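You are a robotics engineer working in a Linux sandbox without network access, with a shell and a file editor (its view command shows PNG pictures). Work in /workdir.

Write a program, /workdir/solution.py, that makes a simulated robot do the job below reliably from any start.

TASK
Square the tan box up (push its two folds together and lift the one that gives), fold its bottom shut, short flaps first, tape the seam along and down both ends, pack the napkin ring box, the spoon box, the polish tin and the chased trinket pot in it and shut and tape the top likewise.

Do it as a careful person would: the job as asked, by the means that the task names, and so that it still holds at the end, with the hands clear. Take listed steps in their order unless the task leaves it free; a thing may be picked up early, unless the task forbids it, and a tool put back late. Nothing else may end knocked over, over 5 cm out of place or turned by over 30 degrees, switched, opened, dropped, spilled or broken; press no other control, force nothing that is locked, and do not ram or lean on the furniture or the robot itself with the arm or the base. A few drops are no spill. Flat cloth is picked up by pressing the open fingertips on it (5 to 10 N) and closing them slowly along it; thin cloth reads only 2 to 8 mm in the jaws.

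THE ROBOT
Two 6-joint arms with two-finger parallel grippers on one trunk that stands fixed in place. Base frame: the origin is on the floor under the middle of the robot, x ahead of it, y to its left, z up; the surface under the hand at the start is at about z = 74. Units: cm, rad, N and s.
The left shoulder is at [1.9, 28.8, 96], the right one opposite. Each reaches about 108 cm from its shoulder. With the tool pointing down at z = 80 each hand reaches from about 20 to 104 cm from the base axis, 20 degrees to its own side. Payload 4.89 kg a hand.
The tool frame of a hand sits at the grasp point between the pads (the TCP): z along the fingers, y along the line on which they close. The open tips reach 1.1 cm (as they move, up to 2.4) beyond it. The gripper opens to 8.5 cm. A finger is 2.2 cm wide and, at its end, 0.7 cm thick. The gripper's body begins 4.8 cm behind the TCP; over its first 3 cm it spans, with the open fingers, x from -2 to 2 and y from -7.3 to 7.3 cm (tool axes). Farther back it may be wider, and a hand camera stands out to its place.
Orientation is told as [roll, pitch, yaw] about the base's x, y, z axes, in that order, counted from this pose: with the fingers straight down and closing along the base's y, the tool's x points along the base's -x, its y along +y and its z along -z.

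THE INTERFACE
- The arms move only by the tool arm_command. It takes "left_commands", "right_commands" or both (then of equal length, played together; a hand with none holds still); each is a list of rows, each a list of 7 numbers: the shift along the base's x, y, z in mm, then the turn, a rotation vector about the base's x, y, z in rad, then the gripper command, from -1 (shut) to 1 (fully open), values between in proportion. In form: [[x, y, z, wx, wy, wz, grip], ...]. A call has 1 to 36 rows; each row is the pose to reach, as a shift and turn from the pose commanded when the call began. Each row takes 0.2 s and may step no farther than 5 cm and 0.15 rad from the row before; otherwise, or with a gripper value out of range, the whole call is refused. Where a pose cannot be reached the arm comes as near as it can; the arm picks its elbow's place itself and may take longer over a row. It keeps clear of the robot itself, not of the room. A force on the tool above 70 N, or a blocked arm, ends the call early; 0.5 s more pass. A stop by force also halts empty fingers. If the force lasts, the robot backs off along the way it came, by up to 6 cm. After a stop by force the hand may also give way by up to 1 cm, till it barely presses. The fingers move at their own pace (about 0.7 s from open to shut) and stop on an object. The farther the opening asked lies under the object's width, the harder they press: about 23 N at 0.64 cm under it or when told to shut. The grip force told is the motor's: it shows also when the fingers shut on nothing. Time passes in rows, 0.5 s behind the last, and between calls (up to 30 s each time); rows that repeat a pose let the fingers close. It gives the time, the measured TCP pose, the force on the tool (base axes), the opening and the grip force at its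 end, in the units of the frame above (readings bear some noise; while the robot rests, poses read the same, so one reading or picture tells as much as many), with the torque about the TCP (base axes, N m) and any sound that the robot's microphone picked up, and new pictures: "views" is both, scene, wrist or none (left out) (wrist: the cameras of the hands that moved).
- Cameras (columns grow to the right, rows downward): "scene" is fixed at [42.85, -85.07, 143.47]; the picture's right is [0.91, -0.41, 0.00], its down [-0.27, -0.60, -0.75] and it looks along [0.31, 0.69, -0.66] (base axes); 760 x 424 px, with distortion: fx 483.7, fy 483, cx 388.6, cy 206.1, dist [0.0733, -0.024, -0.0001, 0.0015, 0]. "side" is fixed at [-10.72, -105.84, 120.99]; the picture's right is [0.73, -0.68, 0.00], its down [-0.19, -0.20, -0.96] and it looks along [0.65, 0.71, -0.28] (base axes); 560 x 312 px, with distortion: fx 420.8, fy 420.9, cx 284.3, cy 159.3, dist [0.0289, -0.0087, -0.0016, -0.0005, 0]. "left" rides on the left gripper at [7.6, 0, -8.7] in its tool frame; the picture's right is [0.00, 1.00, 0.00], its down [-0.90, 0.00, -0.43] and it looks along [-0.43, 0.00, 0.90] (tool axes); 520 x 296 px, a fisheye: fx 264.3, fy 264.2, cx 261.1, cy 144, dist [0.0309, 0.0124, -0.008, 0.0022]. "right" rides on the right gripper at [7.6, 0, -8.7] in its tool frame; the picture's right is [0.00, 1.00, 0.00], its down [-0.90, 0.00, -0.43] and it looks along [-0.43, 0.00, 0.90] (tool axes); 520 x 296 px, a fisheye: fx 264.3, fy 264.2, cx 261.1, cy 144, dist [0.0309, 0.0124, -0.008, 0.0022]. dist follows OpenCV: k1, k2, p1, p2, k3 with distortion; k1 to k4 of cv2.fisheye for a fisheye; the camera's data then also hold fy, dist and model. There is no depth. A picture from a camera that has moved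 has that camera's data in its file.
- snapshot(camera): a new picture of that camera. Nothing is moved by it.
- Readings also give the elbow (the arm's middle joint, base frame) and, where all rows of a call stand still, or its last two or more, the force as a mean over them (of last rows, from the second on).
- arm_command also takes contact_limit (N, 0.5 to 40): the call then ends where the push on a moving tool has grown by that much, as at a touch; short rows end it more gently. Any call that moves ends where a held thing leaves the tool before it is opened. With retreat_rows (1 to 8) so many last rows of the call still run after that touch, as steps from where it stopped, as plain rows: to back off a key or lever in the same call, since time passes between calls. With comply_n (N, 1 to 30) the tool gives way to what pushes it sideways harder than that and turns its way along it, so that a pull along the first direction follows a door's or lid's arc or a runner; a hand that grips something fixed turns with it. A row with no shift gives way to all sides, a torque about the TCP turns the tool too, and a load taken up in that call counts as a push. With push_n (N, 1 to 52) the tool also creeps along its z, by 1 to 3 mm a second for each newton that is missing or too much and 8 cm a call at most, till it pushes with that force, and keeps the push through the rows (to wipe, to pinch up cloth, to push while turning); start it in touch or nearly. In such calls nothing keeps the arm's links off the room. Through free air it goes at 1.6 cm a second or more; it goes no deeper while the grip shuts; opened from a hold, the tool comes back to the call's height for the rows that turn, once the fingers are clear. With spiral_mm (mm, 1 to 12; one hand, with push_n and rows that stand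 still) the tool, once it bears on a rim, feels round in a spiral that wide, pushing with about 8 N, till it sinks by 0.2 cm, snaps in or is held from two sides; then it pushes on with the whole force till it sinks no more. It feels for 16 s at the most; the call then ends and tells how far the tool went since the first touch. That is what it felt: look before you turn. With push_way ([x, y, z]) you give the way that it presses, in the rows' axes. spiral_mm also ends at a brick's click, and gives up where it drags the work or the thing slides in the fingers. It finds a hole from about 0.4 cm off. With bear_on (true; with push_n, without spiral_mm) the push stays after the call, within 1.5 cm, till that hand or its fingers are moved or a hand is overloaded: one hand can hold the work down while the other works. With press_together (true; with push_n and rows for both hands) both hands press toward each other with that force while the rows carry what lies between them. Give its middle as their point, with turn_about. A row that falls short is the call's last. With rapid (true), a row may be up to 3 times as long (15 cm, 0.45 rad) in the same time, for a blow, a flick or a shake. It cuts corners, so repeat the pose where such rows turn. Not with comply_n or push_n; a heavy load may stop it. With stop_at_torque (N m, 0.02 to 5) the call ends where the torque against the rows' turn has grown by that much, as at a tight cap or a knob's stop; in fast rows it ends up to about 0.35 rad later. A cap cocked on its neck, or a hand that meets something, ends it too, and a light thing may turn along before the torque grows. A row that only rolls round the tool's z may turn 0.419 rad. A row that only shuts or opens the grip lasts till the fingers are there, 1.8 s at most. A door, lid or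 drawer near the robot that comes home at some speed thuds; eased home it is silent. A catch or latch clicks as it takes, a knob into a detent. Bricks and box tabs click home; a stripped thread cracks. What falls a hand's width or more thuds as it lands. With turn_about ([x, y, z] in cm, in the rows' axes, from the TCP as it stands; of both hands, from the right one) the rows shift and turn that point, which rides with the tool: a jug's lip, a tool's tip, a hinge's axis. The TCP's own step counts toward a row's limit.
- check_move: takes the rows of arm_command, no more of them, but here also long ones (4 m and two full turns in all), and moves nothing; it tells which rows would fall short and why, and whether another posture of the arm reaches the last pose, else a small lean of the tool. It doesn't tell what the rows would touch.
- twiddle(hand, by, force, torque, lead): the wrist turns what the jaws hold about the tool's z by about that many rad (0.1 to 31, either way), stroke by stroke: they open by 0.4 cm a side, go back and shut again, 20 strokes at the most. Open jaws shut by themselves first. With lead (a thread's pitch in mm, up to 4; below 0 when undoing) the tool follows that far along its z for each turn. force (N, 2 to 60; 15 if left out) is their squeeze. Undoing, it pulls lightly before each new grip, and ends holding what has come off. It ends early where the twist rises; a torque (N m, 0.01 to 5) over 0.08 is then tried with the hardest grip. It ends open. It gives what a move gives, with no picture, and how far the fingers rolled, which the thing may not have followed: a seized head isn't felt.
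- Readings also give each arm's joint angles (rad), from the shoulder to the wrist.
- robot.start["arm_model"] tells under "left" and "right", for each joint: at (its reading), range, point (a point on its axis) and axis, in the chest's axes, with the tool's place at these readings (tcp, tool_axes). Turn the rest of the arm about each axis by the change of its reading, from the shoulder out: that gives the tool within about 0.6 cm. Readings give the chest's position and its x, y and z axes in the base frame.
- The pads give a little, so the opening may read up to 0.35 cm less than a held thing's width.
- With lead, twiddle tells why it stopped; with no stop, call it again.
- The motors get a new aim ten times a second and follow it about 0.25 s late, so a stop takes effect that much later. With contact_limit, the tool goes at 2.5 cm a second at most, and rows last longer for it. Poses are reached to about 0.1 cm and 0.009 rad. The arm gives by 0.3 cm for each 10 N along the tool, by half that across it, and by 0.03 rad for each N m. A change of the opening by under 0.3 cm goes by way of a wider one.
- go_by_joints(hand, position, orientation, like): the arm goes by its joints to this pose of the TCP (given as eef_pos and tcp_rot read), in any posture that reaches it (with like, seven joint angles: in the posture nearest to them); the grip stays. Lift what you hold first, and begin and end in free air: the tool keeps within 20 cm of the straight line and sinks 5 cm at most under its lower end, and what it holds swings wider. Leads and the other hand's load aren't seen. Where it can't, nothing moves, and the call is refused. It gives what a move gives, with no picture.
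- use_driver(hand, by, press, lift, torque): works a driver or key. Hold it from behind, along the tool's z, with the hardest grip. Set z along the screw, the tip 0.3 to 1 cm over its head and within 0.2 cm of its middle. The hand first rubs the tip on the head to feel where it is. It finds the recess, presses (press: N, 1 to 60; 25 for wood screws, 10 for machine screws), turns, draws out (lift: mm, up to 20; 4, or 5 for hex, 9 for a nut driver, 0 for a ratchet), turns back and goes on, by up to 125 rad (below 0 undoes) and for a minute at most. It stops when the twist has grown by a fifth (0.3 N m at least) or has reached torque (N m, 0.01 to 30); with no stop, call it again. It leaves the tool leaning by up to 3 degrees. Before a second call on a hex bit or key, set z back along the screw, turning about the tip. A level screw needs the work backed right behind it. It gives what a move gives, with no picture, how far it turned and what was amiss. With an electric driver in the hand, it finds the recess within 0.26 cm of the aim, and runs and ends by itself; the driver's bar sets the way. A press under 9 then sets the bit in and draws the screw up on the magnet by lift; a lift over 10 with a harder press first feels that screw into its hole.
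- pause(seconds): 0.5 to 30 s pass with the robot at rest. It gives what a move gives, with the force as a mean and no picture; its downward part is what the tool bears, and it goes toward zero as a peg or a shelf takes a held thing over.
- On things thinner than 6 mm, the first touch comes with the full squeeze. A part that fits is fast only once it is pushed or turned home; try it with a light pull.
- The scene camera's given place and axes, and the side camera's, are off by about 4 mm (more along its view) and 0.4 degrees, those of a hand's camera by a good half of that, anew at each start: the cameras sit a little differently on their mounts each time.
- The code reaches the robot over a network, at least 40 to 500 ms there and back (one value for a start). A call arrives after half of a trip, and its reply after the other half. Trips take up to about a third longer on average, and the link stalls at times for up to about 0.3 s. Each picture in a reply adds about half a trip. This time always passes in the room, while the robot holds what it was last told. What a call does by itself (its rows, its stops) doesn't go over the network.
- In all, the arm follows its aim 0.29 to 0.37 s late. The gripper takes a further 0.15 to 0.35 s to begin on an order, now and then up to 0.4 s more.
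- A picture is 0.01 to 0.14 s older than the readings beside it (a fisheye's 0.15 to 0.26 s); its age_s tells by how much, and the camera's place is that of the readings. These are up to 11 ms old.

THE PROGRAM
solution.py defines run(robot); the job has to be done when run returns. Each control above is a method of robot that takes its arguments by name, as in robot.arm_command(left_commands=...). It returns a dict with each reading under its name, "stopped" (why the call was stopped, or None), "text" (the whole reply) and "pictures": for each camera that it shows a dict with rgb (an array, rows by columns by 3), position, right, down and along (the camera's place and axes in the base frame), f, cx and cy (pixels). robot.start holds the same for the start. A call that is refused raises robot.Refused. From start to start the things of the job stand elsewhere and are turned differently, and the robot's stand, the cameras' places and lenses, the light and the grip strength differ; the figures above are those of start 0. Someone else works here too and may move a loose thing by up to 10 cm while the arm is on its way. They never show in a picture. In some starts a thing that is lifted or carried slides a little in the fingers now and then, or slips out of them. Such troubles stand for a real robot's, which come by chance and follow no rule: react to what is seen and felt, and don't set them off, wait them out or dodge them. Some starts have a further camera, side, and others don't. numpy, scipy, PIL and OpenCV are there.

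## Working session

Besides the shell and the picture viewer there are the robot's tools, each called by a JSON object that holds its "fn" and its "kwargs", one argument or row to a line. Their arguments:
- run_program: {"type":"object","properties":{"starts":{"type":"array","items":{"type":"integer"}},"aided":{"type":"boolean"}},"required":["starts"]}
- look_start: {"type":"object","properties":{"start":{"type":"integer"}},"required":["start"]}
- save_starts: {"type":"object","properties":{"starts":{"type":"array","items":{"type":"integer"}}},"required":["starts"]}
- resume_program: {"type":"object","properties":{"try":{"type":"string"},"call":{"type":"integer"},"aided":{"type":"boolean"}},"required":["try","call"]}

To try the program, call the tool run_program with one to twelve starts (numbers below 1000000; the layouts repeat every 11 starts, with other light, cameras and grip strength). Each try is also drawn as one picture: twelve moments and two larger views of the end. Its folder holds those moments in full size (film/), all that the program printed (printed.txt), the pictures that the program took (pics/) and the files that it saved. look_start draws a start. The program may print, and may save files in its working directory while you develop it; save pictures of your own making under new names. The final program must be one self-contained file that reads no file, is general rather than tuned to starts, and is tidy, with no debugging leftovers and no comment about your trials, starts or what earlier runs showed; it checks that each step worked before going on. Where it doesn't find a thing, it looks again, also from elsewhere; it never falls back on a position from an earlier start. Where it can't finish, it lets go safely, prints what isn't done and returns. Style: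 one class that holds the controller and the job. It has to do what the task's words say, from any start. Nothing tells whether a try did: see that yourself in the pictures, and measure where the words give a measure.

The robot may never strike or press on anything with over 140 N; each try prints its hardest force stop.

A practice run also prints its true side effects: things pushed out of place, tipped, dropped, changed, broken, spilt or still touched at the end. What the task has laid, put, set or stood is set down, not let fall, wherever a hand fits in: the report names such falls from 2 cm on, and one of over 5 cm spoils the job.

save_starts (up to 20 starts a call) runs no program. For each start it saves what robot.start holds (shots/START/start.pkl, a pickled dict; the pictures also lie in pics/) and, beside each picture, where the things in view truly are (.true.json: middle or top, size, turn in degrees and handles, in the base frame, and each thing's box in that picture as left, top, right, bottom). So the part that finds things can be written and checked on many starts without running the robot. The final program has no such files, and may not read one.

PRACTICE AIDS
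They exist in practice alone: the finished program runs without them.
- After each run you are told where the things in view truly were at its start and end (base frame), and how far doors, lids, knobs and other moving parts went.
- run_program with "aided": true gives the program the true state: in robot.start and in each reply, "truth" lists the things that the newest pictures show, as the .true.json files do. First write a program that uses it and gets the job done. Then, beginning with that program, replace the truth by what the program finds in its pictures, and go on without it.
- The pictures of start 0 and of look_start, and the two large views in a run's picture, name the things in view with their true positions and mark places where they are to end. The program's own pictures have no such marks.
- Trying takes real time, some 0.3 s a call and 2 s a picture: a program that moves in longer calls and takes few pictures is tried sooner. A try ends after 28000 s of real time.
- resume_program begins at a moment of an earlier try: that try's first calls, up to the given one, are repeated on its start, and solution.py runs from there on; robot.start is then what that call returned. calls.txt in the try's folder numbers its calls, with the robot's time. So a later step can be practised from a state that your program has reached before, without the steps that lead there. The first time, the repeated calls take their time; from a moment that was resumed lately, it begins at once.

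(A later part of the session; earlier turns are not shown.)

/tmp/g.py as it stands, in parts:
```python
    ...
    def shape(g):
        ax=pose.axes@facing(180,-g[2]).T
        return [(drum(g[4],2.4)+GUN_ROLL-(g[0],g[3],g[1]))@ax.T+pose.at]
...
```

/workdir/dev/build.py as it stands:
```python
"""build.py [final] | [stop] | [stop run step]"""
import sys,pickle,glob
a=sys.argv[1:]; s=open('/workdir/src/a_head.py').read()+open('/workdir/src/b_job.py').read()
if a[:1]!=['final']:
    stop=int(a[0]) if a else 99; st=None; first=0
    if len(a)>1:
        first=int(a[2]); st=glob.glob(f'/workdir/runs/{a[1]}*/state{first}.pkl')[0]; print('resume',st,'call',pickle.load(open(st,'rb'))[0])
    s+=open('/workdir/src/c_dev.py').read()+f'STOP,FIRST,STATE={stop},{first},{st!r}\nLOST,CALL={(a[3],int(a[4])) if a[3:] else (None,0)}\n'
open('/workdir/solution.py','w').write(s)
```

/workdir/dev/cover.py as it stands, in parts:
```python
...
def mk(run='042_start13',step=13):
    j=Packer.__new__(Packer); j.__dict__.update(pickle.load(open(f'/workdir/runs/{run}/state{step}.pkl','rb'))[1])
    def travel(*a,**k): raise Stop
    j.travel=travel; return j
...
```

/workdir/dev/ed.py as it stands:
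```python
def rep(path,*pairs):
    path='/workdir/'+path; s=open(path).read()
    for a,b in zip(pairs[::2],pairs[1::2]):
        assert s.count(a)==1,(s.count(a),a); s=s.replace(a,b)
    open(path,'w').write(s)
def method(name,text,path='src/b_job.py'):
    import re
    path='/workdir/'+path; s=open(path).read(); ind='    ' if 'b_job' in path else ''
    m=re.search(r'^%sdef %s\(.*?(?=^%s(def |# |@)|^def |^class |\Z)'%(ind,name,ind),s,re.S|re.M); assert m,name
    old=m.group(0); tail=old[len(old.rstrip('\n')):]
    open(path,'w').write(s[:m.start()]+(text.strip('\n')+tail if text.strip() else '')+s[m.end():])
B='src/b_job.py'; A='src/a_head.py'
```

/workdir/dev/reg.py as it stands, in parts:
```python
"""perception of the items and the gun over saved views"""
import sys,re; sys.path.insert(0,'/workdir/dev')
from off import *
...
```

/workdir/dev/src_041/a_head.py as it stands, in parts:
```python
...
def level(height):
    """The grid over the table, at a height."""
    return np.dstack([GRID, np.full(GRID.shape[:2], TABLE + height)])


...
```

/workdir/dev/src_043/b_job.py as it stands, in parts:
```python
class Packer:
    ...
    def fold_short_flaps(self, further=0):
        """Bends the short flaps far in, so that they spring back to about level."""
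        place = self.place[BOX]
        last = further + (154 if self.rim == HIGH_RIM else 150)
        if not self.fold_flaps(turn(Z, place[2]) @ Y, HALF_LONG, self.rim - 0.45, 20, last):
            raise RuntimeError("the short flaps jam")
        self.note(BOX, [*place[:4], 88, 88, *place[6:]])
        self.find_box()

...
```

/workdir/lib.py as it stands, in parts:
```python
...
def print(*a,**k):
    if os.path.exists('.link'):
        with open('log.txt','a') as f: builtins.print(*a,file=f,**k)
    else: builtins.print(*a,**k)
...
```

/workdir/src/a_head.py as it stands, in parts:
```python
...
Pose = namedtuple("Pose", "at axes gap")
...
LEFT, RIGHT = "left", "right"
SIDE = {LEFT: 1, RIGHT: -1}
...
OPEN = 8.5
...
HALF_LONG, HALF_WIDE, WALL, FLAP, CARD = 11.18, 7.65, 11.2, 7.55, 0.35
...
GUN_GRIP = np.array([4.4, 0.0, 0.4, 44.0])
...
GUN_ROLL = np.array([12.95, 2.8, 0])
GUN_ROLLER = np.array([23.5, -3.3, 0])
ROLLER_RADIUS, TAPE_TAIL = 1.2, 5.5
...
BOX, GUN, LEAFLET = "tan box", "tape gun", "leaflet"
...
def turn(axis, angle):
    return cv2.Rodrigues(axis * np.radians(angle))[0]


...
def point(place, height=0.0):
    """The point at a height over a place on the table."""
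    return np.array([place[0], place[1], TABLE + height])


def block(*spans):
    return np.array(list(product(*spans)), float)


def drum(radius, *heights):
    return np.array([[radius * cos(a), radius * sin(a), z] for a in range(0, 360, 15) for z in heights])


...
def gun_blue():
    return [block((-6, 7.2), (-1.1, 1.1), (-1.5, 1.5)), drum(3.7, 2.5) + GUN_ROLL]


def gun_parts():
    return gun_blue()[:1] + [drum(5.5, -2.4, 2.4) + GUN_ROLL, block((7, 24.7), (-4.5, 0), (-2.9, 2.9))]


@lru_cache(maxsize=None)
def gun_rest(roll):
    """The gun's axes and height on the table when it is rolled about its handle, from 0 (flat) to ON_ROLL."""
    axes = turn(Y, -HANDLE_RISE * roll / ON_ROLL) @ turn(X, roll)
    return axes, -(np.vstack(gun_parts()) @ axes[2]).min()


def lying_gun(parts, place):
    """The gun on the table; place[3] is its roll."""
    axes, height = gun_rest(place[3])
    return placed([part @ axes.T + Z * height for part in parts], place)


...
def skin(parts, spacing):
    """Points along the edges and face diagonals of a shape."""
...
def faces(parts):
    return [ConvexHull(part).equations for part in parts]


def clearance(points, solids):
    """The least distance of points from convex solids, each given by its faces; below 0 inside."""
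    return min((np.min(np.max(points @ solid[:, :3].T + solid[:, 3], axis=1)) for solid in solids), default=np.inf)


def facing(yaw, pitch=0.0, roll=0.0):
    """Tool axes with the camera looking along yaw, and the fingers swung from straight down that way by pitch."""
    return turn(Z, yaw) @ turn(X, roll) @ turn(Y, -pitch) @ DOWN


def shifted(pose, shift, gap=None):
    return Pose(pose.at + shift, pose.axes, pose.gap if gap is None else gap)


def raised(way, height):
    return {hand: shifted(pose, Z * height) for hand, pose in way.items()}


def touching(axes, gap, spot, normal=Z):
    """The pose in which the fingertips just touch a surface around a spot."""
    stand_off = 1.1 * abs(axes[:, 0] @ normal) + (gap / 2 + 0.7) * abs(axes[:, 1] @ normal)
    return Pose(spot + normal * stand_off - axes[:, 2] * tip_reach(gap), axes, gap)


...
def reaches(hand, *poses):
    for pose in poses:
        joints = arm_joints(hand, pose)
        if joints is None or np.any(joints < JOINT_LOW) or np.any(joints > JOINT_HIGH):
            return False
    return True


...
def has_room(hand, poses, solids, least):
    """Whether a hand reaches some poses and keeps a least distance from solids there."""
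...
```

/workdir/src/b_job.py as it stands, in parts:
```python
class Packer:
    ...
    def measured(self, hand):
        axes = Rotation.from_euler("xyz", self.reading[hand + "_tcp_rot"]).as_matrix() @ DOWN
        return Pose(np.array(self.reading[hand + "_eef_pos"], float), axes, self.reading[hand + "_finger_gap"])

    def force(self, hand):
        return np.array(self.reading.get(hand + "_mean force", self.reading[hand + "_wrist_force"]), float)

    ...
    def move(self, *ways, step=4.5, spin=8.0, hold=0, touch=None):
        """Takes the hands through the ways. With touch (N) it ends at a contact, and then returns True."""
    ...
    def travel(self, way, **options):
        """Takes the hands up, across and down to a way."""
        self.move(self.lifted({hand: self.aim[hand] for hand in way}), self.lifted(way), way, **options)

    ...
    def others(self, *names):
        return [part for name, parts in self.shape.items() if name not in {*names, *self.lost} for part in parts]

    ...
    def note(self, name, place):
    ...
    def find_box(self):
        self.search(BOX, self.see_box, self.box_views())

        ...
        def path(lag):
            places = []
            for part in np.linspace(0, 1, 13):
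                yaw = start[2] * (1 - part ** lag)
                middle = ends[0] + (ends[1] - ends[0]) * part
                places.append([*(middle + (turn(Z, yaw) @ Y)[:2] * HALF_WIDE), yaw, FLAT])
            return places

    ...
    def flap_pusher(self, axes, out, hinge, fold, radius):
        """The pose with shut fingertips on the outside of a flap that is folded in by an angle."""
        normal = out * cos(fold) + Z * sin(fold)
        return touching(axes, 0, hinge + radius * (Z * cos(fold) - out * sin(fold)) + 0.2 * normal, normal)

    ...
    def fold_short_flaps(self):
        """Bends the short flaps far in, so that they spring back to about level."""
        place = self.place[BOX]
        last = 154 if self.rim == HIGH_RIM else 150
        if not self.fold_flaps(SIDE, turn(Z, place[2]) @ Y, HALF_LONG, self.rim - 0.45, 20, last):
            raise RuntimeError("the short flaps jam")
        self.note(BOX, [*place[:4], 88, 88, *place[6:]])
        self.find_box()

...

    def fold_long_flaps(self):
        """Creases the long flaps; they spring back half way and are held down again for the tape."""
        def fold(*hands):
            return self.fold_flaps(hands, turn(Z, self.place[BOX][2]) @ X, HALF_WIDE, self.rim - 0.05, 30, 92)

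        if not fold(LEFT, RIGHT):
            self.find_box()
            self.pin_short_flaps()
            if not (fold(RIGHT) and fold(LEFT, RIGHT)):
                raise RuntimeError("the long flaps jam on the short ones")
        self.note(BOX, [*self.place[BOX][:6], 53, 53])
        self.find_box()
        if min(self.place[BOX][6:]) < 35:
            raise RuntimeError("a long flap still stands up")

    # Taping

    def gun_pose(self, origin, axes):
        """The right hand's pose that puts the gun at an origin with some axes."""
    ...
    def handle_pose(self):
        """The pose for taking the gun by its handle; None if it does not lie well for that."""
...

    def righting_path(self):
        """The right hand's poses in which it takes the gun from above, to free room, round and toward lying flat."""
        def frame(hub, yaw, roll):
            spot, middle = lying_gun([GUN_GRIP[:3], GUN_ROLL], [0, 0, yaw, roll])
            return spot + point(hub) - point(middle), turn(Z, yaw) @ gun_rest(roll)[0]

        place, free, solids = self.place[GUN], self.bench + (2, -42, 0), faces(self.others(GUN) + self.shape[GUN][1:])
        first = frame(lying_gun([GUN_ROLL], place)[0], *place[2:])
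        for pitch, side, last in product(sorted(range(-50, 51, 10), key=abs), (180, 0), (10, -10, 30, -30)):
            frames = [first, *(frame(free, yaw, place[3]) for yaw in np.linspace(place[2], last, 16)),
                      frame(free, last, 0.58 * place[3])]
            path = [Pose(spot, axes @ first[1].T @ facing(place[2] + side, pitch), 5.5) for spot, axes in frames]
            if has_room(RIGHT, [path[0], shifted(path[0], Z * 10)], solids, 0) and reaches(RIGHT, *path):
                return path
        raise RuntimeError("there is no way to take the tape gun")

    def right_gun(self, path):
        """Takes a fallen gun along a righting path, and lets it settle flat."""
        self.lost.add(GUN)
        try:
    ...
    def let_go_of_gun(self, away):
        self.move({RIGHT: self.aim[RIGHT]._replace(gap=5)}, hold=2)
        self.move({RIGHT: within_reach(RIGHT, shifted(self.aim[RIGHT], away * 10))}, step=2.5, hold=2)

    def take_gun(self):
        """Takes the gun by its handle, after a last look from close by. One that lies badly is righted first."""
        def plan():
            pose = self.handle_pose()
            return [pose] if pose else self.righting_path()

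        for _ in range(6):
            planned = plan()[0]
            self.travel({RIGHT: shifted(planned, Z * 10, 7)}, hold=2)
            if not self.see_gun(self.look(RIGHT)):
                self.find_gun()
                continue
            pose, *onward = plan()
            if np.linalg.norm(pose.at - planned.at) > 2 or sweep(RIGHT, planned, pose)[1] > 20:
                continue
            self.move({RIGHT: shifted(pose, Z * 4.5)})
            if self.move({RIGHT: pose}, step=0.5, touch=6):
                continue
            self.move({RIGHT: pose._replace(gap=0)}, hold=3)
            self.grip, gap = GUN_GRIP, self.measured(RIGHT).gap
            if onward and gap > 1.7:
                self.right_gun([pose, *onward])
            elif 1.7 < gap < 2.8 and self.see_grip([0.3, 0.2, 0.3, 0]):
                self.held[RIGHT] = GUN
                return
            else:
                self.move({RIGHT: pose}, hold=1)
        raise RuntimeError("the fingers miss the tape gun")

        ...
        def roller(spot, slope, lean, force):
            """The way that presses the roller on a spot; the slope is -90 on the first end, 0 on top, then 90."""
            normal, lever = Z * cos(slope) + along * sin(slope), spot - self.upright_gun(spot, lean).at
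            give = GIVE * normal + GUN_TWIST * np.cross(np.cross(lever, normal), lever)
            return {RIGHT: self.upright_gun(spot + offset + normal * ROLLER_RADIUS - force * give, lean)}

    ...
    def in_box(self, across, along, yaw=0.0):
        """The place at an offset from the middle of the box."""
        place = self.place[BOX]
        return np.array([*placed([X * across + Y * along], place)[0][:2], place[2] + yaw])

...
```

{"fn": "resume_program", "kwargs": {
  "try": "043_start28",
  "call": 365,
  "aided": true
}}

```text
start 28: the program ran to its end; ended at 1287 s after 94 calls; force stops 0; side effects: none; picture: runs/047_start28/film.png
truly, at the start (base frame, cm): tan box middle [79.0, -7.2, 74.2], turned -78.0 degrees; napkin ring box middle [100.4, 13.7, 76.2], turned 139.0 degrees; tan box inside top [74.2, -8.2, 81.8], turned -78.0 degrees; spoon box middle [81.7, 13.2, 75.3], turned -80.0 degrees; polish tin middle [71.9, 16.9, 75.5], turned 34.0 degrees; chased trinket pot middle [63.8, 26.3, 75.9], turned 91.0 degrees; tan box back bottom flap middle [72.9, -23.8, 75.1], turned to 0.0 degrees (shut 90.0, open 0.0); tan box right bottom flap middle [74.0, -27.2, 74.4], turned to -0.0 degrees (shut 90.0, open 0.0); tan box back wall middle [82.1, -21.9, 75.1], turned to 178.0 degrees (shut 90.0, open 0.0); tan box front bottom flap middle [69.8, -9.1, 74.2], turned to 0.0 degrees (shut 90.0, open 0.0); tan box left bottom flap middle [69.5, -5.6, 74.8], turned to 0.0 degrees (shut 90.0, open 0.0); tan box right wall middle [82.9, -25.3, 74.4], turned to 2.0 degrees (shut 90.0, open 0.0); tan box left wall middle [78.3, -3.8, 74.8], turned to 2.0 degrees (shut 90.0, open 0.0); tan box back top flap middle [91.3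, -19.9, 75.1], turned to 0.0 degrees (shut 90.0, open 0.0); blue tape gun middle [81.8, -40.9, 76.9], turned 17.0 degrees; tan box right top flap middle [91.6, -23.4, 74.4], turned to -0.0 degrees (shut 90.0, open 0.0)
truly, at the end (base frame, cm): tan box middle [75.7, -2.9, 79.7], turned -34.0 degrees; napkin ring box middle [68.5, -12.0, 77.1], turned 146.0 degrees; tan box inside top [71.4, -9.3, 74.8], turned -34.0 degrees; spoon box middle [76.8, -9.7, 76.0], turned -34.0 degrees; polish tin middle [66.8, -3.3, 76.2], turned -95.0 degrees; chased trinket pot middle [76.5, -16.1, 76.6], turned -35.0 degrees; tan box left top flap middle [65.4, -5.2, 84.9], turned to 90.0 degrees (shut 90.0, open 0.0); tan box right top flap middle [77.6, -13.4, 84.9], turned to 90.0 degrees (shut 90.0, open 0.0); tan box left wall middle [62.2, -3.1, 79.7], turned to 89.2 degrees (shut 90.0, open 0.0); tan box front top flap middle [73.6, -6.0, 85.3], turned to 90.3 degrees (shut 90.0, open 0.0); tan box back top flap middle [69.5, -12.6, 85.3], turned to 90.1 degrees (shut 90.0, open 0.0); tan box right wall middle [80.8, -15.5, 79.7], turned to 89.2 degrees (shut 90.0, open 0.0); blue tape gun middle [82.1, -41.4, 76.9], turned 16.0 degrees; tan box back wall middle [67.3, -15.8, 79.7], turned to 90.8 degrees (shut 90.0, open 0.0); tan box left bottom flap middle [65.4, -5.2, 74.5], turned to 89.7 degrees (shut 90.0, open 0.0); tan box right bottom flap middle [77.6, -13.4, 74.5], turned to 89.7 degrees (shut 90.0, open 0.0)
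truly, parts that move: tan box back bottom flap turns from 90 (shut) to 0 (open) degrees: 0 at the start, 0 to 90.4 on the way, 90 at the end; tan box right bottom flap turns from 90 (shut) to 0 (open) degrees: -0 at the start, -0 to 149 on the way, 89.7 at the end; tan box back wall turns from 90 (shut) to 0 (open) degrees: 178 at the start, 45 to 178 on the way, 90.8 at the end; tan box front bottom flap turns from 90 (shut) to 0 (open) degrees: 0 at the start, -0.1 to 90.4 on the way, 90 at the end; tan box left bottom flap turns from 90 (shut) to 0 (open) degrees: 0 at the start, 0 to 152.2 on the way, 89.7 at the end; tan box right wall turns from 90 (shut) to 0 (open) degrees: 2 at the start, 2 to 135 on the way, 89.2 at the end; tan box left wall turns from 90 (shut) to 0 (open) degrees: 2 at the start, 2 to 135 on the way, 89.2 at the end; tan box back top flap turns from 90 (shut) to 0 (open) degrees: 0 at the start, -1 to 90.3 on the way, 90.1 at the end
Trying again, because a long flap still stands up.
The box is packed, and taped at the bottom and the top.
```

```bash
cd /workdir && head -42 runs/047_start28/log.txt | cut -c1-230
```

```text
=== step 19 fold the long flaps of the top (call 365) 21:43:26
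366 [1030] fold_long_flaps/fold/fold_flaps/travel l [81.8  4.8 96.7] F[-1 -1  0] g0.0 r [ 64.9 -19.1  96.8] F[0 0 0] g0.0
367 [1032] fold_long_flaps/fold/fold_flaps l [81.   4.  91.9] F[0 0 0] g0.0 r [ 65.5 -18.2  91.9] F[0 0 0] g0.0
368 [1037] fold_long_flaps/fold/fold_flaps l [77.5 -0.5 92.7] F[ 4  6 -3] g0.0 r [ 69.2 -13.6  92.6] F[-4 -5  1] g0.0 stopped in row 19 (right hand): the force on the tool changed by as much as was asked; the commanded pose now li
369 [1039] fold_long_flaps/fold/fold_flaps l [80.   2.5 98.2] F[1 0 0] g0.0 r [ 66.5 -16.8  98.2] F[-1  0  1] g0.0
370 [1042] fold_long_flaps/find_box/travel l [ 60.2  10.9 117.5] F[-1  0  0] g8.5 r [ 60.5 -25.4 117.7] F[0 0 0] g8.5
   SEE tan box [73.19 -7.13 51.38  0.   88.   88.    2.64  5.99] c=0.93 TRUE [72.85 -7.25 79.7 ] 52.0 backT=8.3 frontT=2.1 leftT=80.8 leftW=89.2 rightT=87.9 rightW=89.2
373 [1047] fold_long_flaps/pin_short_flaps/travel l [75.2 -4.5 89.2] F[0 0 0] g8.5
374 [1049] fold_long_flaps/pin_short_flaps l [75.3 -4.5 86.2] F[-1  0  2] g8.5
375 [1051] fold_long_flaps/fold/fold_flaps/travel r [ 64.6 -18.9  96.7] F[1 0 0] g0.0
376 [1053] fold_long_flaps/fold/fold_flaps r [ 65.3 -18.1  91.8] F[0 0 1] g0.0
377 [1059] fold_long_flaps/fold/fold_flaps r [ 71.  -11.1  90.8] F[-2 -2  7] g0.0
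379 [1070] fold_long_flaps/fold/fold_flaps r [ 71.6 -10.2  88.4] F[2 2 7] g0.0
380 [1074] fold_long_flaps/fold/fold_flaps r [ 70.  -12.2  98.1] F[-1  0  0] g0.0
381 [1077] fold_long_flaps/fold/fold_flaps/travel l [81.8  4.8 96.9] F[0 1 0] g0.0 r [ 64.6 -19.   96.7] F[ 0 -1  1] g0.0
382 [1079] fold_long_flaps/fold/fold_flaps l [81.1  4.  92. ] F[-1  1  0] g0.0 r [ 65.2 -18.2  91.8] F[0 0 0] g0.0
383 [1085] fold_long_flaps/fold/fold_flaps l [75.6 -3.  91. ] F[4 3 9] g0.0 r [ 71.  -11.1  90.5] F[-2 -2  2] g0.0
385 [1096] fold_long_flaps/fold/fold_flaps l [75.  -3.7 89. ] F[ 1  1 16] g0.0 r [ 71.5 -10.3  88.2] F[-1 -1  3] g0.0
386 [1099] fold_long_flaps/fold/fold_flaps l [76.4 -2.  98.3] F[ 0 -1  0] g0.0 r [ 70.  -12.2  98.1] F[0 0 0] g0.0
387 [1102] fold_long_flaps/find_box/travel l [ 60.5  11.3 117.6] F[0 0 0] g8.5 r [ 60.4 -25.3 117.4] F[0 0 0] g8.5
   SEE tan box [71.84 -9.25 55.7   0.   88.   88.   33.67 60.35] c=0.92 TRUE [71.5 -9.3 79.7] 56.0 backT=52.2 frontT=32.9 leftT=86.6 leftW=89.2 rightT=88 rightW=89.2
!!! TROUBLE a long flap still stands up
390 [1107] back_off/travel l [ 51.8  16.  119.1] F[0 0 0] g8.5 r [ 51.9 -42.2 119.2] F[1 0 0] g8.5
391 [1110] take_stock/find_box/travel l [ 59.    9.  117.6] F[0 0 0] g8.5 r [ 59.  -27.6 117.7] F[0 0 0] g8.5
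   SEE tan box [71.85 -9.35 55.23  0.   88.   88.   33.25 54.35] c=0.92 TRUE [71.5 -9.3 79.7] 56.0 backT=52.2 frontT=32.9 leftT=86.6 leftW=89.2 rightT=88
=== step 19 fold the long flaps of the top (call 393) 21:45:16
394 [1114] fold_long_flaps/fold/fold_flaps/travel l [79.7  3.2 96.6] F[-1  0  1] g0.0 r [ 64.  -21.8  96.7] F[-1  0  0] g0.0
395 [1116] fold_long_flaps/fold/fold_flaps l [79.   2.2 91.9] F[0 0 0] g0.0 r [ 64.7 -20.9  91.9] F[-1  0  0] g0.0
396 [1122] fold_long_flaps/fold/fold_flaps l [73.9 -5.2 90.5] F[2 2 4] g0.0 r [ 69.9 -13.5  90.4] F[ 0 -2  1] g0.0
398 [1133] fold_long_flaps/fold/fold_flaps l [73.4 -5.9 88.3] F[1 0 6] g0.0 r [ 70.3 -12.8  88.2] F[ 0 -2  5] g0.0
399 [1136] fold_long_flaps/fold/fold_flaps l [74.7 -4.  98.1] F[0 0 1] g0.0 r [ 69.1 -14.7  98.1] F[-1  0  0] g0.0
400 [1139] fold_long_flaps/find_box/travel l [ 59.    9.1 117.5] F[-1  0  0] g8.5 r [ 59.1 -27.7 117.6] F[0 0 0] g8.5
   SEE tan box [71.79 -9.45 54.94  0.   88.   88.   59.06 51.17] c=0.93 TRUE [71.5  -9.35 79.7 ] 56.0 backT=52.4 frontT=50.4 leftT=87.5 leftW=89.2 rightT=88
=== step 20 tape the top (call 402) 21:45:50
403 [1143] tape/lay_tape/travel l [65.1 -4.8 94.5] F[0 0 0] g6.5
404 [1146] tape/lay_tape l [65.2 -4.9 88. ] F[ 1 -1 10] g6.6
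405 [1148] tape/lay_tape/press l [65.2 -4.9 87.4] F[ 2 -2 12] g6.7
406 [1151] tape/lay_tape/press/bear l [65.2 -4.9 87.3] F[ 2 -2 18] g6.7
407 [1153] tape/lay_tape/press/bear l [65.2 -4.9 87.3] F[ 2 -2 23] g6.8
408 [1161] tape/lay_tape/take_gun/travel r [ 77.1 -44.8  87.1] F[0 0 0] g7.0
   SEE tape gun [ 73.01 -45.85  15.24   0.  ] c=0.93 TRUE [73.3, -45.6, 76.9] 15.0 0
410 [1163] tape/lay_tape/take_gun r [ 77.3 -44.6  81.9] F[0 0 1] g4.5
```

```bash
cd /workdir && cat > /tmp/e3.py <<'EOF'
import sys; sys.path.insert(0,'/workdir/dev')
from ed import *
method('fold_flaps','''
    def fold_flaps(self, out, offset, height, lean, last, in_turn=False):
        """Folds two facing flaps in and lets the creases set; out points to the left hand's flap. False if they jam."""
        middle = point(self.place[BOX], height)

        def way(hands, fold, radius=None):
            radius = radius or np.interp(fold, [0, 90, 135], [5.3, 5.0, 4.5])
            pitch = np.interp(fold, [100, 170], [lean, 0])
            return {hand: self.flap_pusher(facing(-90 * side, pitch), out * side, middle + out * side * offset, fold, radius)
                    for hand, side in SIDE.items() if hand in hands}

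        for hands in ([RIGHT], [LEFT]) if in_turn else [SIDE]:
            self.travel(way(hands, -25, 11))
            self.move(way(hands, -35, 6.5), step=1.5)
            if self.move(*(way(hands, fold) for fold in range(-20, 61, 10)), step=0.5, touch=16):
                self.move(way(hands, -10), way(hands, -10, 11), step=1.8)
                return False
            self.move(*(way(hands, fold) for fold in range(64, 89, 6)), step=0.7)
        self.move(*(way(SIDE, fold) for fold in np.linspace(88, last, 8)), step=0.7, hold=35)
        felt = min(np.linalg.norm(self.force(hand)) for hand in SIDE)
        self.move(*(way(SIDE, fold) for fold in np.linspace(last, 30, 8)), way(SIDE, 20, 11), step=1.8)
        if felt < 1.5:
            raise RuntimeError("a flap was missed")
        return True
''')
rep(B,'self.fold_flaps(SIDE, turn(Z, place[2]) @ Y,','self.fold_flaps(turn(Z, place[2]) @ Y,')
method('pin_short_flaps','')
method('fold_long_flaps','''
    def fold_long_flaps(self):
        """Creases the long flaps, which spring back half way. If they jam on the short ones, those are held level."""
        def fold(in_turn):
            return self.fold_flaps(turn(Z, self.place[BOX][2]) @ X, HALF_WIDE, self.rim - 0.05, 30, 92, in_turn)

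        if not fold(False):
            self.find_box()
            pin = {LEFT: touching(facing(self.place[BOX][2] - 180, 10), OPEN, point(self.in_box(3, 0), self.rim - 0.6))}
            self.travel(raised(pin, 3))
            self.move(pin, step=0.6)
            if not fold(True):
                raise RuntimeError("the long flaps jam on the short ones")
        self.note(BOX, [*self.place[BOX][:6], 53, 53])
        self.find_box()
        if min(self.place[BOX][6:]) < 35:
            raise RuntimeError("a long flap still stands up")
''')
EOF
python3 /tmp/e3.py; grep -n -B3 -A3 "def fold_long_flaps" src/b_job.py; python3 dev/build.py 20 043_start28 19
```

```text
725-        self.note(BOX, [*place[:4], 88, 88, *place[6:]])
726-        self.find_box()
727-
728:    def fold_long_flaps(self):
729-        """Creases the long flaps, which spring back half way. If they jam on the short ones, those are held level."""
730-        def fold(in_turn):
731-            return self.fold_flaps(turn(Z, self.place[BOX][2]) @ X, HALF_WIDE, self.rim - 0.05, 30, 92, in_turn)
resume /workdir/runs/043_start28/state19.pkl call 365
```

{"fn": "resume_program", "kwargs": {
  "try": "043_start28",
  "call": 365,
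  "aided": true
}}

```text
start 28: the program ran to its end; ended at 1093 s after 23 calls; force stops 0; side effects: none; picture: runs/048_start28/film.png
truly, at the start (base frame, cm): tan box middle [79.0, -7.2, 74.2], turned -78.0 degrees; napkin ring box middle [100.4, 13.7, 76.2], turned 139.0 degrees; tan box inside top [74.2, -8.2, 81.8], turned -78.0 degrees; spoon box middle [81.7, 13.2, 75.3], turned -80.0 degrees; polish tin middle [71.9, 16.9, 75.5], turned 34.0 degrees; chased trinket pot middle [63.8, 26.3, 75.9], turned 91.0 degrees; tan box back bottom flap middle [72.9, -23.8, 75.1], turned to 0.0 degrees (shut 90.0, open 0.0); tan box right bottom flap middle [74.0, -27.2, 74.4], turned to -0.0 degrees (shut 90.0, open 0.0); tan box back wall middle [82.1, -21.9, 75.1], turned to 178.0 degrees (shut 90.0, open 0.0); tan box front bottom flap middle [69.8, -9.1, 74.2], turned to 0.0 degrees (shut 90.0, open 0.0); tan box left bottom flap middle [69.5, -5.6, 74.8], turned to 0.0 degrees (shut 90.0, open 0.0); tan box right wall middle [82.9, -25.3, 74.4], turned to 2.0 degrees (shut 90.0, open 0.0); tan box left wall middle [78.3, -3.8, 74.8], turned to 2.0 degrees (shut 90.0, open 0.0); tan box back top flap middle [91.3, -19.9, 75.1], turned to 0.0 degrees (shut 90.0, open 0.0); blue tape gun middle [81.8, -40.9, 76.9], turned 17.0 degrees; tan box right top flap middle [91.6, -23.4, 74.4], turned to -0.0 degrees (shut 90.0, open 0.0)
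truly, at the end (base frame, cm): tan box middle [79.1, 0.8, 79.7], turned -38.0 degrees; napkin ring box middle [71.3, -7.8, 77.1], turned 142.0 degrees; chased trinket pot middle [78.9, -12.5, 76.6], turned -40.0 degrees; tan box back top flap middle [71.4, -9.4, 88.1], turned to 42.1 degrees (shut 90.0, open 0.0); tan box left top flap middle [68.7, -0.8, 85.1], turned to 87.6 degrees (shut 90.0, open 0.0); tan box front top flap middle [77.3, -1.5, 87.7], turned to 50.8 degrees (shut 90.0, open 0.0); tan box left wall middle [65.6, 1.5, 79.7], turned to 89.2 degrees (shut 90.0, open 0.0); tan box right top flap middle [80.3, -9.9, 85.0], turned to 88.0 degrees (shut 90.0, open 0.0); tan box back wall middle [69.8, -11.4, 79.7], turned to 90.8 degrees (shut 90.0, open 0.0)
truly, parts that move: tan box back bottom flap turns from 90 (shut) to 0 (open) degrees: 0 at the start, 0 to 90 on the way, 90 at the end; tan box right bottom flap turns from 90 (shut) to 0 (open) degrees: -0 at the start, -0 to 89.7 on the way, 89.7 at the end; tan box back wall turns from 90 (shut) to 0 (open) degrees: 178 at the start, 90.8 to 178 on the way, 90.8 at the end; tan box front bottom flap turns from 90 (shut) to 0 (open) degrees: 0 at the start, 0 to 0 on the way, 0 at the end; tan box left bottom flap turns from 90 (shut) to 0 (open) degrees: 0 at the start, 0 to 0 on the way, 0 at the end; tan box right wall turns from 90 (shut) to 0 (open) degrees: 2 at the start, 2 to 89.2 on the way, 89.2 at the end; tan box left wall turns from 90 (shut) to 0 (open) degrees: 2 at the start, 2 to 89.2 on the way, 89.2 at the end; tan box back top flap turns from 90 (shut) to 0 (open) degrees: 0 at the start, 0 to 73.6 on the way, 42.1 at the end
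The box is packed, and taped at the bottom and the top.
```

```bash
cd /workdir && head -42 runs/048_start28/log.txt | cut -c1-200 | tail -n +8;  python3 dev/build.py 20 043_start29 19
```

```text
373 [1047] fold_long_flaps/travel l [75.2 -4.6 89.2] F[-1  1  0] g8.5
374 [1049] fold_long_flaps l [75.2 -4.6 86.2] F[0 0 1] g8.5
375 [1052] fold_long_flaps/fold/fold_flaps/travel r [ 64.7 -19.   96.8] F[1 0 0] g0.0
376 [1053] fold_long_flaps/fold/fold_flaps r [ 65.3 -18.3  91.8] F[ 1 -1  0] g0.0
377 [1059] fold_long_flaps/fold/fold_flaps r [ 70.9 -11.2  90.8] F[-2 -2  8] g0.0
378 [1061] fold_long_flaps/fold/fold_flaps r [ 71.6 -10.4  89.1] F[-1  1 15] g0.0
379 [1065] fold_long_flaps/fold/fold_flaps/travel l [81.7  4.8 96.9] F[0 0 0] g0.0
380 [1066] fold_long_flaps/fold/fold_flaps l [81.  4. 92.] F[-1  0  0] g0.0
381 [1073] fold_long_flaps/fold/fold_flaps l [75.5 -3.1 90.7] F[4 4 3] g0.0
382 [1075] fold_long_flaps/fold/fold_flaps l [74.9 -3.8 88.8] F[2 2 4] g0.0
384 [1085] fold_long_flaps/fold/fold_flaps l [74.9 -3.8 88.4] F[0 1 4] g0.0 r [ 71.6 -10.4  88.7] F[ 0  2 13] g0.0
385 [1088] fold_long_flaps/fold/fold_flaps l [76.3 -2.  98.2] F[0 0 0] g0.0 r [ 70.  -12.3  98.1] F[0 1 0] g0.0
386 [1092] fold_long_flaps/find_box/travel l [ 60.3  11.3 117.6] F[-1  0  0] g8.5 r [ 60.2 -25.5 117.5] F[0 0 0] g8.5
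   SEE tan box [74.72 -5.56 50.44  0.   88.   88.   56.02 46.61] c=0.93 TRUE [74.45 -5.3  79.7 ] 52.0 backT=42.1 frontT=50.8 leftT=87.6 leftW=89.2 rightT=88
=== step 20 tape the top (call 388) 21:58:32
resume /workdir/runs/043_start29/state19.pkl call 308
```

```bash
cd /workdir && python3 - <<'EOF'
import sys; sys.path.insert(0,'/workdir/dev')
from ed import *
rep(B,'facing(self.place[BOX][2] - 180, 10), OPEN, point(self.in_box(3, 0), self.rim - 0.6)','facing(self.place[BOX][2] - 180), OPEN, point(self.in_box(4.7, 0), self.rim - 0.8)')
EOF
python3 dev/build.py 20 043_start29 19
```

```text
resume /workdir/runs/043_start29/state19.pkl call 308
```

{"fn": "resume_program", "kwargs": {
  "try": "043_start29",
  "call": 308,
  "aided": true
}}

```text
start 29: the program ran to its end; ended at 881 s after 23 calls; force stops 0; side effects: none; picture: runs/049_start29/film.png
truly, at the start (base frame, cm): napkin ring box middle [79.1, 32.4, 76.2], turned 133.0 degrees; tan box inside top [71.5, -2.5, 81.8], turned -90.0 degrees; spoon box middle [65.6, 31.2, 75.3], turned 130.0 degrees; polish tin middle [75.6, 16.8, 75.5], turned 123.0 degrees; chased trinket pot middle [95.1, 10.9, 75.9], turned -151.0 degrees; tan box back bottom flap middle [67.1, -17.5, 75.1], turned to 0.0 degrees (shut 90.0, open 0.0); tan box right bottom flap middle [67.5, -21.0, 74.4], turned to -0.0 degrees (shut 90.0, open 0.0); tan box front bottom flap middle [67.1, -2.5, 74.2], turned to 0.0 degrees (shut 90.0, open 0.0); tan box left bottom flap middle [67.5, 1.0, 74.8], turned to 0.0 degrees (shut 90.0, open 0.0); tan box back wall middle [76.5, -17.5, 75.1], turned to 178.0 degrees (shut 90.0, open 0.0); tan box right wall middle [76.5, -21.0, 74.4], turned to 2.0 degrees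 (shut 90.0, open 0.0); tan box left wall middle [76.5, 1.0, 74.8], turned to 2.0 degrees (shut 90.0, open 0.0); tan box back top flap middle [85.9, -17.5, 75.1], turned to 0.0 degrees (shut 90.0, open 0.0); tan box right top flap middle [85.5, -21.0, 74.4], turned to -0.0 degrees (shut 90.0, open 0.0); tan box front top flap middle [85.9, -2.5, 74.2], turned to 0.0 degrees (shut 90.0, open 0.0); tan box left top flap middle [85.5, 1.0, 74.8], turned to 0.0 degrees (shut 90.0, open 0.0)
truly, at the end (base frame, cm): tan box middle [77.4, -4.2, 79.7], turned -38.0 degrees; napkin ring box middle [69.5, -12.6, 77.0], turned 143.0 degrees; tan box inside top [72.7, -10.2, 74.8], turned -38.0 degrees; spoon box middle [76.9, -9.2, 76.0], turned 140.0 degrees; polish tin middle [68.6, -3.7, 76.2], turned -83.0 degrees; chased trinket pot middle [77.4, -17.5, 76.6], turned -172.0 degrees; tan box back top flap middle [70.1, -14.2, 87.8], turned to 49.9 degrees (shut 90.0, open 0.0); tan box left top flap middle [67.1, -5.7, 85.0], turned to 88.2 degrees (shut 90.0, open 0.0); tan box front top flap middle [75.6, -6.5, 87.7], turned to 51.4 degrees (shut 90.0, open 0.0); tan box left wall middle [64.0, -3.5, 79.7], turned to 88.4 degrees (shut 90.0, open 0.0); tan box right top flap middle [78.6, -14.9, 85.0], turned to 88.2 degrees (shut 90.0, open 0.0); tan box back wall middle [68.3, -16.5, 79.7], turned to 91.6 degrees (shut 90.0, open 0.0)
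truly, parts that move: tan box back bottom flap turns from 90 (shut) to 0 (open) degrees: 0 at the start, -1.5 to 90.3 on the way, 90 at the end; tan box right bottom flap turns from 90 (shut) to 0 (open) degrees: -0 at the start, -0 to 143.2 on the way, 89.7 at the end; tan box front bottom flap turns from 90 (shut) to 0 (open) degrees: 0 at the start, -1.5 to 90.4 on the way, 90 at the end; tan box left bottom flap turns from 90 (shut) to 0 (open) degrees: 0 at the start, 0 to 157 on the way, 89.7 at the end; tan box back wall turns from 90 (shut) to 0 (open) degrees: 178 at the start, 45 to 178 on the way, 91.6 at the end; tan box right wall turns from 90 (shut) to 0 (open) degrees: 2 at the start, 2 to 135 on the way, 88.4 at the end; tan box left wall turns from 90 (shut) to 0 (open) degrees: 2 at the start, 2 to 135 on the way, 88.4 at the end; tan box back top flap turns from 90 (shut) to 0 (open) degrees: 0 at the start, -0.8 to 85.3 on the way, 49.9 at the end
The box is packed, and taped at the bottom and the top.
```

```bash
cd /workdir && head -42 runs/049_start29/log.txt | cut -c1-200 | tail -n +4
```

```text
311 [826] fold_long_flaps/fold/fold_flaps l [77.7 -3.6 92.6] F[ 4  4 -1] g0.0 r [ 69.2 -16.7  92.6] F[-4 -5  0] g0.0 stopped in row 19 (left hand): the force on the tool changed by as much as was aske
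312 [828] fold_long_flaps/fold/fold_flaps l [80.  -0.7 98.1] F[0 0 0] g0.0 r [ 66.5 -20.   98.2] F[0 0 0] g0.0
313 [831] fold_long_flaps/find_box/travel l [ 60.4   7.5 117.8] F[0 0 0] g8.5 r [ 60.8 -28.7 117.5] F[0 0 1] g8.5
   SEE tan box [ 73.02 -10.71  51.48   0.    88.    88.     2.47   9.79] c=0.94 TRUE [ 72.55 -10.75  79.7 ] 52.0 backT=10.8 frontT=1.2 leftT=80.8 leftW=88.5 rightT=87.5 rightW=88.5
316 [836] fold_long_flaps/travel l [76.  -6.7 88.5] F[0 0 0] g8.5
317 [838] fold_long_flaps l [75.9 -6.8 85.5] F[0 0 3] g8.5
318 [841] fold_long_flaps/fold/fold_flaps/travel r [ 64.5 -22.5  96.8] F[ 0 -1  0] g0.0
319 [842] fold_long_flaps/fold/fold_flaps r [ 65.1 -21.7  92. ] F[0 0 0] g0.0
320 [848] fold_long_flaps/fold/fold_flaps r [ 70.7 -14.5  90.9] F[-1 -2  5] g0.0
321 [850] fold_long_flaps/fold/fold_flaps r [ 71.2 -13.8  88.9] F[1 1 8] g0.0
322 [854] fold_long_flaps/fold/fold_flaps/travel l [81.4  1.5 96.6] F[0 0 1] g0.0
323 [855] fold_long_flaps/fold/fold_flaps l [80.7  0.5 91.8] F[0 0 0] g0.0
324 [861] fold_long_flaps/fold/fold_flaps l [75.2 -6.4 90.6] F[5 4 3] g0.0
325 [863] fold_long_flaps/fold/fold_flaps l [74.6 -7.1 88.6] F[5 2 6] g0.0
327 [874] fold_long_flaps/fold/fold_flaps l [74.6 -7.2 88.2] F[1 3 5] g0.0 r [ 71.2 -13.9  88.4] F[-3  0  5] g0.0
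328 [877] fold_long_flaps/fold/fold_flaps l [75.9 -5.3 98. ] F[1 0 0] g0.0 r [ 69.8 -15.6  98.3] F[ 0  0 -1] g0.0
329 [880] fold_long_flaps/find_box/travel l [ 60.1   7.7 117.5] F[0 1 0] g8.5 r [ 60.  -28.6 117.6] F[0 0 0] g8.5
   SEE tan box [ 73.29 -10.44  51.69   0.    88.    88.    57.93  52.85] c=0.94 TRUE [ 72.85 -10.35  79.7 ] 52.0 backT=49.9 frontT=51.4 leftT=88.2 leftW=88.4 rightT=88.2
=== step 20 tape the top (call 331) 22:24:20
```

```bash
cd /workdir; grep -n -A14 "^350 " runs/043_start25/log.txt | cut -c1-220; ls runs/043_start25/v35*png
```

```text
347:350 [946] tape/lay_tape/carry/carry_gun r [ 78.1 -48.6  98. ] F[0 0 0] g0.0 stopped in row 25 (right hand): the held thing left the tool; the commanded pose is now the measured one
348-!!! TROUBLE the tape gun slipped out of the fingers
349-351 [948] back_off l [67.5 -6.2 91.3] F[0 1 0] g6.4
350-352 [950] back_off r [ 76.1 -50.7 101. ] F[0 0 1] g0.0
351-353 [954] back_off/travel l [ 52.   16.  118.7] F[1 0 0] g8.5 r [ 51.9 -41.9 119.1] F[0 0 0] g8.5
352-354 [957] take_stock/find_box/travel l [ 61.2   6.9 117.2] F[0 0 0] g8.5 r [ 61.1 -29.7 117.6] F[0 0 0] g8.5
353-   SEE tan box [ 73.95 -11.44  51.4    0.    88.    88.    68.05  55.75] c=0.90 TRUE [ 73.6 -11.6  79.7] 52.0 backT=53.3 frontT=53.2 leftT=87.8 leftW=89.1 rightT=88.8 rightW=89.1
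354-357 [962] take_stock/find_gun/travel r [ 52.  -41.9 119.1] F[0 0 0] g8.5
355-   SEE tape gun [ 96.63 -39.97 166.6  -90.  ] c=0.59 
356-=== step 20 tape the top (call 358) 20:42:21
357-359 [965] tape/lay_tape/travel l [67.5 -6.3 94.4] F[0 0 0] g6.5
358-360 [968] tape/lay_tape l [67.6 -6.4 87.9] F[1 0 9] g6.6
359-361 [970] tape/lay_tape/press l [67.5 -6.4 87.3] F[ 3 -3 12] g6.6
360-362 [972] tape/lay_tape/press/bear l [67.5 -6.4 87.3] F[ 2 -2 19] g6.6
361-!!! TROUBLE there is no way to take the tape gun
runs/043_start25/v355_left.png
runs/043_start25/v356_right.png
runs/043_start25/v358_right.png
```

```bash
cd /workdir && python3 -c "
import cv2
im=cv2.imread('runs/043_start25/v358_right.png'); cv2.imwrite('/tmp/g.png',cv2.resize(im[90:290,280:520],None,fx=3,fy=3,interpolation=cv2.INTER_CUBIC))"; cat dev/cover.py | head -40; ls runs/043_start25/film
```

```text
import sys,time; sys.path.insert(0,'/workdir/dev')
from off import *
class Stop(Exception): pass
def mk(run='042_start13',step=13):
    j=Packer.__new__(Packer); j.__dict__.update(pickle.load(open(f'/workdir/runs/{run}/state{step}.pkl','rb'))[1])
    def travel(*a,**k): raise Stop
    j.travel=travel; return j
def how(j,name,place):
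    j.note(name,place); sol=j.obstacles(name,j.place[name])
    if clearance(j.standing([skin(item_parts(name),2.)],place)[0],sol)<-0.05: return ' '
    if j.choose_grip(name,j.place[name],sol,False): return 'g'
    try: j.choose_slide(name); return 's'
    except RuntimeError: return 'X'
if __name__=='__main__':
    j=mk(); t=time.time()
    for name in BERTH:
        print(name)
        for ac in (4.7,2.4,0,-2.4,-4.7):
            print('  |  '.join(''.join(how(j,name,j.in_box(ac,al,yaw)) for al in ((8.2,5,2,-2,-5,-8.2) if name in ROUND else (4.6,0,-4.6))) for yaw in ([0] if name in ROUND else (90,65,115))),flush=True)
        j.note(name,j.in_box(*BERTH[name])); j.packed.append(name); print(time.time()-t)
00_0s.png
01_40s.png
02_76s.png
03_120s.png
04_181s.png
05_258s.png
06_356s.png
07_492s.png
08_678s.png
09_796s.png
10_932s.png
11_1047s.png
```

View /tmp/g.png

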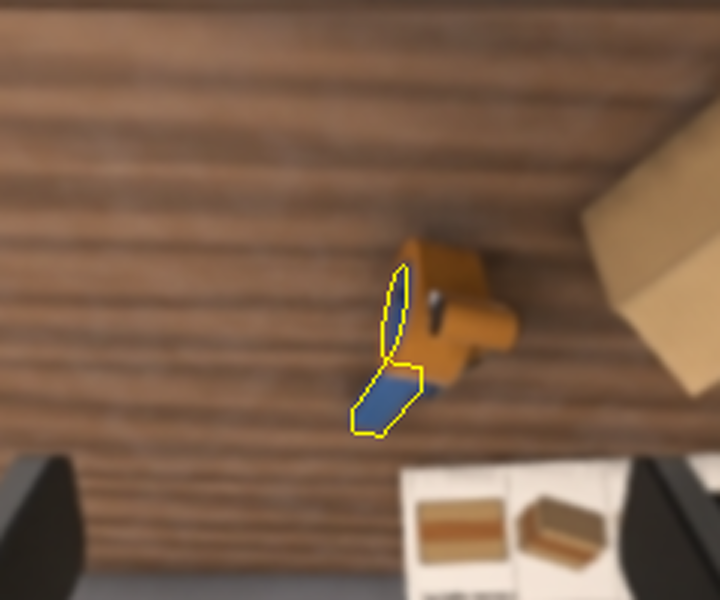

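```bash
cd /workdir && cat > /tmp/e4.py <<'EOF'
import sys; sys.path.insert(0,'/workdir/dev')
from ed import *
method('gun_parts','''
def gun_parts():
    """The handle, the roll, the frame and the head with the roller."""
    frame = [block(span, (-4.5, 0), (-2.9, 2.9)) for span in ((7, 20), (20, 24.7))]
    return [gun_blue()[0], drum(5.5, -2.4, 2.4) + GUN_ROLL, *frame]
''',A)
rep(A,'GUN_ROLLER = ','GUN_ROLL_GRIP = GUN_ROLL - (1.4, 3.4, 0)\nGUN_ROLLER = ')
method('righting_path','''
    def righting_path(self):
        """The right hand's poses in which it takes the gun from above, to free room, round and toward lying flat."""
        def frame(hub, yaw, roll):
            spot, middle = lying_gun([hold, GUN_ROLL], [0, 0, yaw, roll])
            return spot + point(hub) - point(middle), turn(Z, yaw) @ gun_rest(roll)[0]

        place, free = self.place[GUN], self.bench + (2, -42, 0)
        hold, gap, gripped = (GUN_ROLL_GRIP, OPEN, 3) if place[3] else (GUN_GRIP[:3], 5.5, 1)
        solids = faces(self.others(GUN) + self.shape[GUN][gripped:])
        first = frame(lying_gun([GUN_ROLL], place)[0], *place[2:])
        for pitch, side, last in product(sorted(range(-50, 51, 10), key=abs), (180, 0), (10, -10, 30, -30)):
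            frames = [first, *(frame(free, yaw, place[3]) for yaw in np.linspace(place[2], last, 16)),
                      frame(free, last, 0.58 * place[3])]
            path = [Pose(spot, axes @ first[1].T @ facing(place[2] + side, pitch), gap) for spot, axes in frames]
            if has_room(RIGHT, [path[0], shifted(path[0], Z * 10)], solids, 0) and reaches(RIGHT, *path):
                return path
        raise RuntimeError("there is no way to take the tape gun")
''')
rep(B,'self.aim[RIGHT]._replace(gap=5)}, hold=2)','self.aim[RIGHT]._replace(gap=min(self.measured(RIGHT).gap + 3, OPEN))}, hold=2)',
'shifted(planned, Z * 10, 7)','shifted(planned, Z * 10, max(planned.gap, 7))')
EOF
python3 /tmp/e4.py; python3 dev/build.py; cat > dev/guncover.py <<'EOF'
import sys; sys.path.insert(0,'/workdir/dev')
from cover import *
j=mk('043_start25',20); j.held={}
print(j.place[BOX],j.place[LEAFLET],j.bench)
for roll in (0,-90):
    print('roll',roll)
    for x in (68,76,84,92):
        row=[]
        for y in (-30,-38,-48,-60):
            s=''
            for yaw in range(-180,180,30):
                off=lying_gun([GUN_ROLL],[0,0,yaw,roll])[0][:2]
                j.note(GUN,[x-off[0],y-off[1],yaw,roll])
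                if clearance(skin(j.shape[GUN],2.),faces(j.others(GUN)))<0: s+=' '; continue
                if j.handle_pose(): s+='h'; continue
                try: j.righting_path(); s+='r'
                except RuntimeError: s+='X'
            row.append(s)
        print(x,' | '.join(row),flush=True)
EOF
time python3 dev/guncover.py
```

```text
[ 73.97 -11.4   51.32   0.    88.    88.    56.2   55.92] [119.13 -15.78  -0.09] [74. -7.  0.]
roll 0
68 X   hhhh   r | rr rhhhhhrrr | rrrrhhhhhrrr | rrrrhhhhhrrr
76     Xhhhh    | rrr hhhhhrrr | rrrrhhhhhrrr | rrrrhhhhhrrr
84  r   Xhhhr   | rrr rhhhhrrr | rrrrhhhhhrrr | rrrrhhhhhrrr
92  rrr  hhhrX  |  rrrrhhhhrXX | rrrrhhhhhrXX | XrrrhhhhhXXX
roll -90
68 r   rrrrrrrr | rr rrrrrrrrr | rrrrrrrrrrrr | rrrrrrrrrrrr
76 XX   Xrr  rr | rrr rrrrrrrr | rrrrrrrrrrrr | rrrrrrrrrrrr
84 rrr   rrrrr  | rrrr rrrrrrr | rrrrrrrrrrrr | rrrrrrrrrrrr
92  rrr  rrrrrr |  rrrrrrrrrrr | rrrrrrrrrrrr | rrrrrrrrrrrr
real	0m7.018s
user	0m7.082s
sys	0m0.068s
```

```bash
cd /workdir && cat dev/reg.py dev/off.py; ls -t dev/*.py | head -8
```

```text
"""perception of the items and the gun over saved views"""
import sys,re; sys.path.insert(0,'/workdir/dev')
from off import *
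def match(s,name,proofs,shape,guesses,steps,least=.55):
    p=fit(proofs,shape,guesses,steps); c=contrast(proofs,shape(p)); s.res.append((name,p,c,c>least))
    if c>least: s.note(name,p); s.lost.discard(name)
    return c>least
Packer.match=match
for pat in sys.argv[1:]:
  for d in sorted(glob.glob(f'/workdir/runs/{pat}*')):
    seen={}; last=0
    for l in open(d+'/log.txt'):
        if m:=re.match(r'(\d+) \[',l): last=int(m[1])
        if m:=re.match(r'   SEE (.*?) \[(.*?)\] c=(\S+)',l): seen.setdefault(last+1,{})[m[1]]=(np.array(m[2].split(),float),float(m[3]))
    n=0
    for k,S in seen.items():
        fs=[f[14:-4] for f in glob.glob(f'{d}/v{k:03d}*.pkl')+glob.glob(f'{d}/v{k+1:03d}*.pkl')]
        w=pickle.load(open('/workdir/runs/'+fs[0]+'.pkl','rb'))['where']
        if w.endswith('find_box'): continue
        j,V,I,T=load(*fs); j.res=[]; name=list(S)[-1]
        if w=='survey':
            j.table=np.ones(GRID.shape[:2],np.uint8); j.travel=lambda *a,**k:0; j.look=lambda *a:V
            try: j.survey()
            except RuntimeError as e: print(e)
        elif name==BOX: j.see_flat_carton(V)
        elif name==GUN: j.see_gun(V)
        elif w.endswith('pick') or w.endswith('slide'): j.see_item(name,V,j.inside(j.place[name]))
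        else:
            name=next((q for q in S if q not in j.packed),name); j.lost={name} if 'take_stock' in w else set(); j.see_among_others(name,V,'look_into' in w)
        for name,p,c,ok in j.res:
            n+=1; t=T.get(name) if name in SIZE else None; old=S.get(name)
            e=np.hypot(*(p[:2]-t['centre'][:2])) if t else 0; there=t and j.inside(t['centre'])==('look_into' in w)
            if ok and e>1.3 or old and (abs(c-old[1])>.08 and max(c,old[1])>.35 or ok and np.hypot(*(p[:2]-old[0][:2]))>.5 and name!=BOX) or not old and (ok and not t or there and not ok):
                print(fs[0],w,name,ok,p.round(1),round(c,2),'old',old,'true',t and (t['centre'],t['tilt']),flush=True)
    print(d[14:],n,'fits',flush=True)
import sys,pickle,glob; sys.path[:0]=['/workdir/dev']
G={}; exec(open('/workdir/src/a_head.py').read()+open('/workdir/src/b_job.py').read(),G); globals().update({k:v for k,v in G.items() if k[0]!='_'})
np.set_printoptions(precision=2,suppress=True,linewidth=200)
def load(*fs):
    """a Packer with the state at some saved views, the views, their images and the truth"""
    j=Packer.__new__(Packer); j.wood={}; j.place={}; j.shape={}; V=[]; I=[]; T={}; P={}
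    j.measured=lambda h:P[h]
    for f in fs:
        f=glob.glob('/workdir/runs/'+f+'*.pkl')[0]; d=pickle.load(open(f,'rb')); h=f[:-4].split('_')[-1]
        j.robot=type('R',(),{'snapshot':staticmethod(lambda camera:d['r'])}); P[h]=Pose(*d['pose']); j.wood[h]=d['wood']; j.rim=d['rim']; j.packed=d['packed']
        V.append(j.view(h)); I.append(np.uint8(straightened(d['r']['pictures'][h])[0][...,::-1]).copy()); T.update({t['name']:t for t in d['r'].get('truth') or []})
    for n,p in d['place'].items(): j.note(n,np.r_[p,0][:4] if n==GUN else p)
    j.lost=set(); st=pickle.load(open(sorted(glob.glob(f[:f.rindex('/')]+'/state*.pkl'))[-1],'rb'))[1]; j.table,j.bench=st['table'],st['bench']
    return j,V,I,T
def draw(im,v,parts,col=(0,255,255)): cv2.drawContours(im,cv2.findContours(outline(v,parts),cv2.RETR_LIST,cv2.CHAIN_APPROX_NONE)[0],-1,col,1)
dev/guncover.py
dev/inj.py
dev/reg.py
dev/dry.py
dev/cover.py
dev/off.py
dev/moved.py
dev/tapes.py
```

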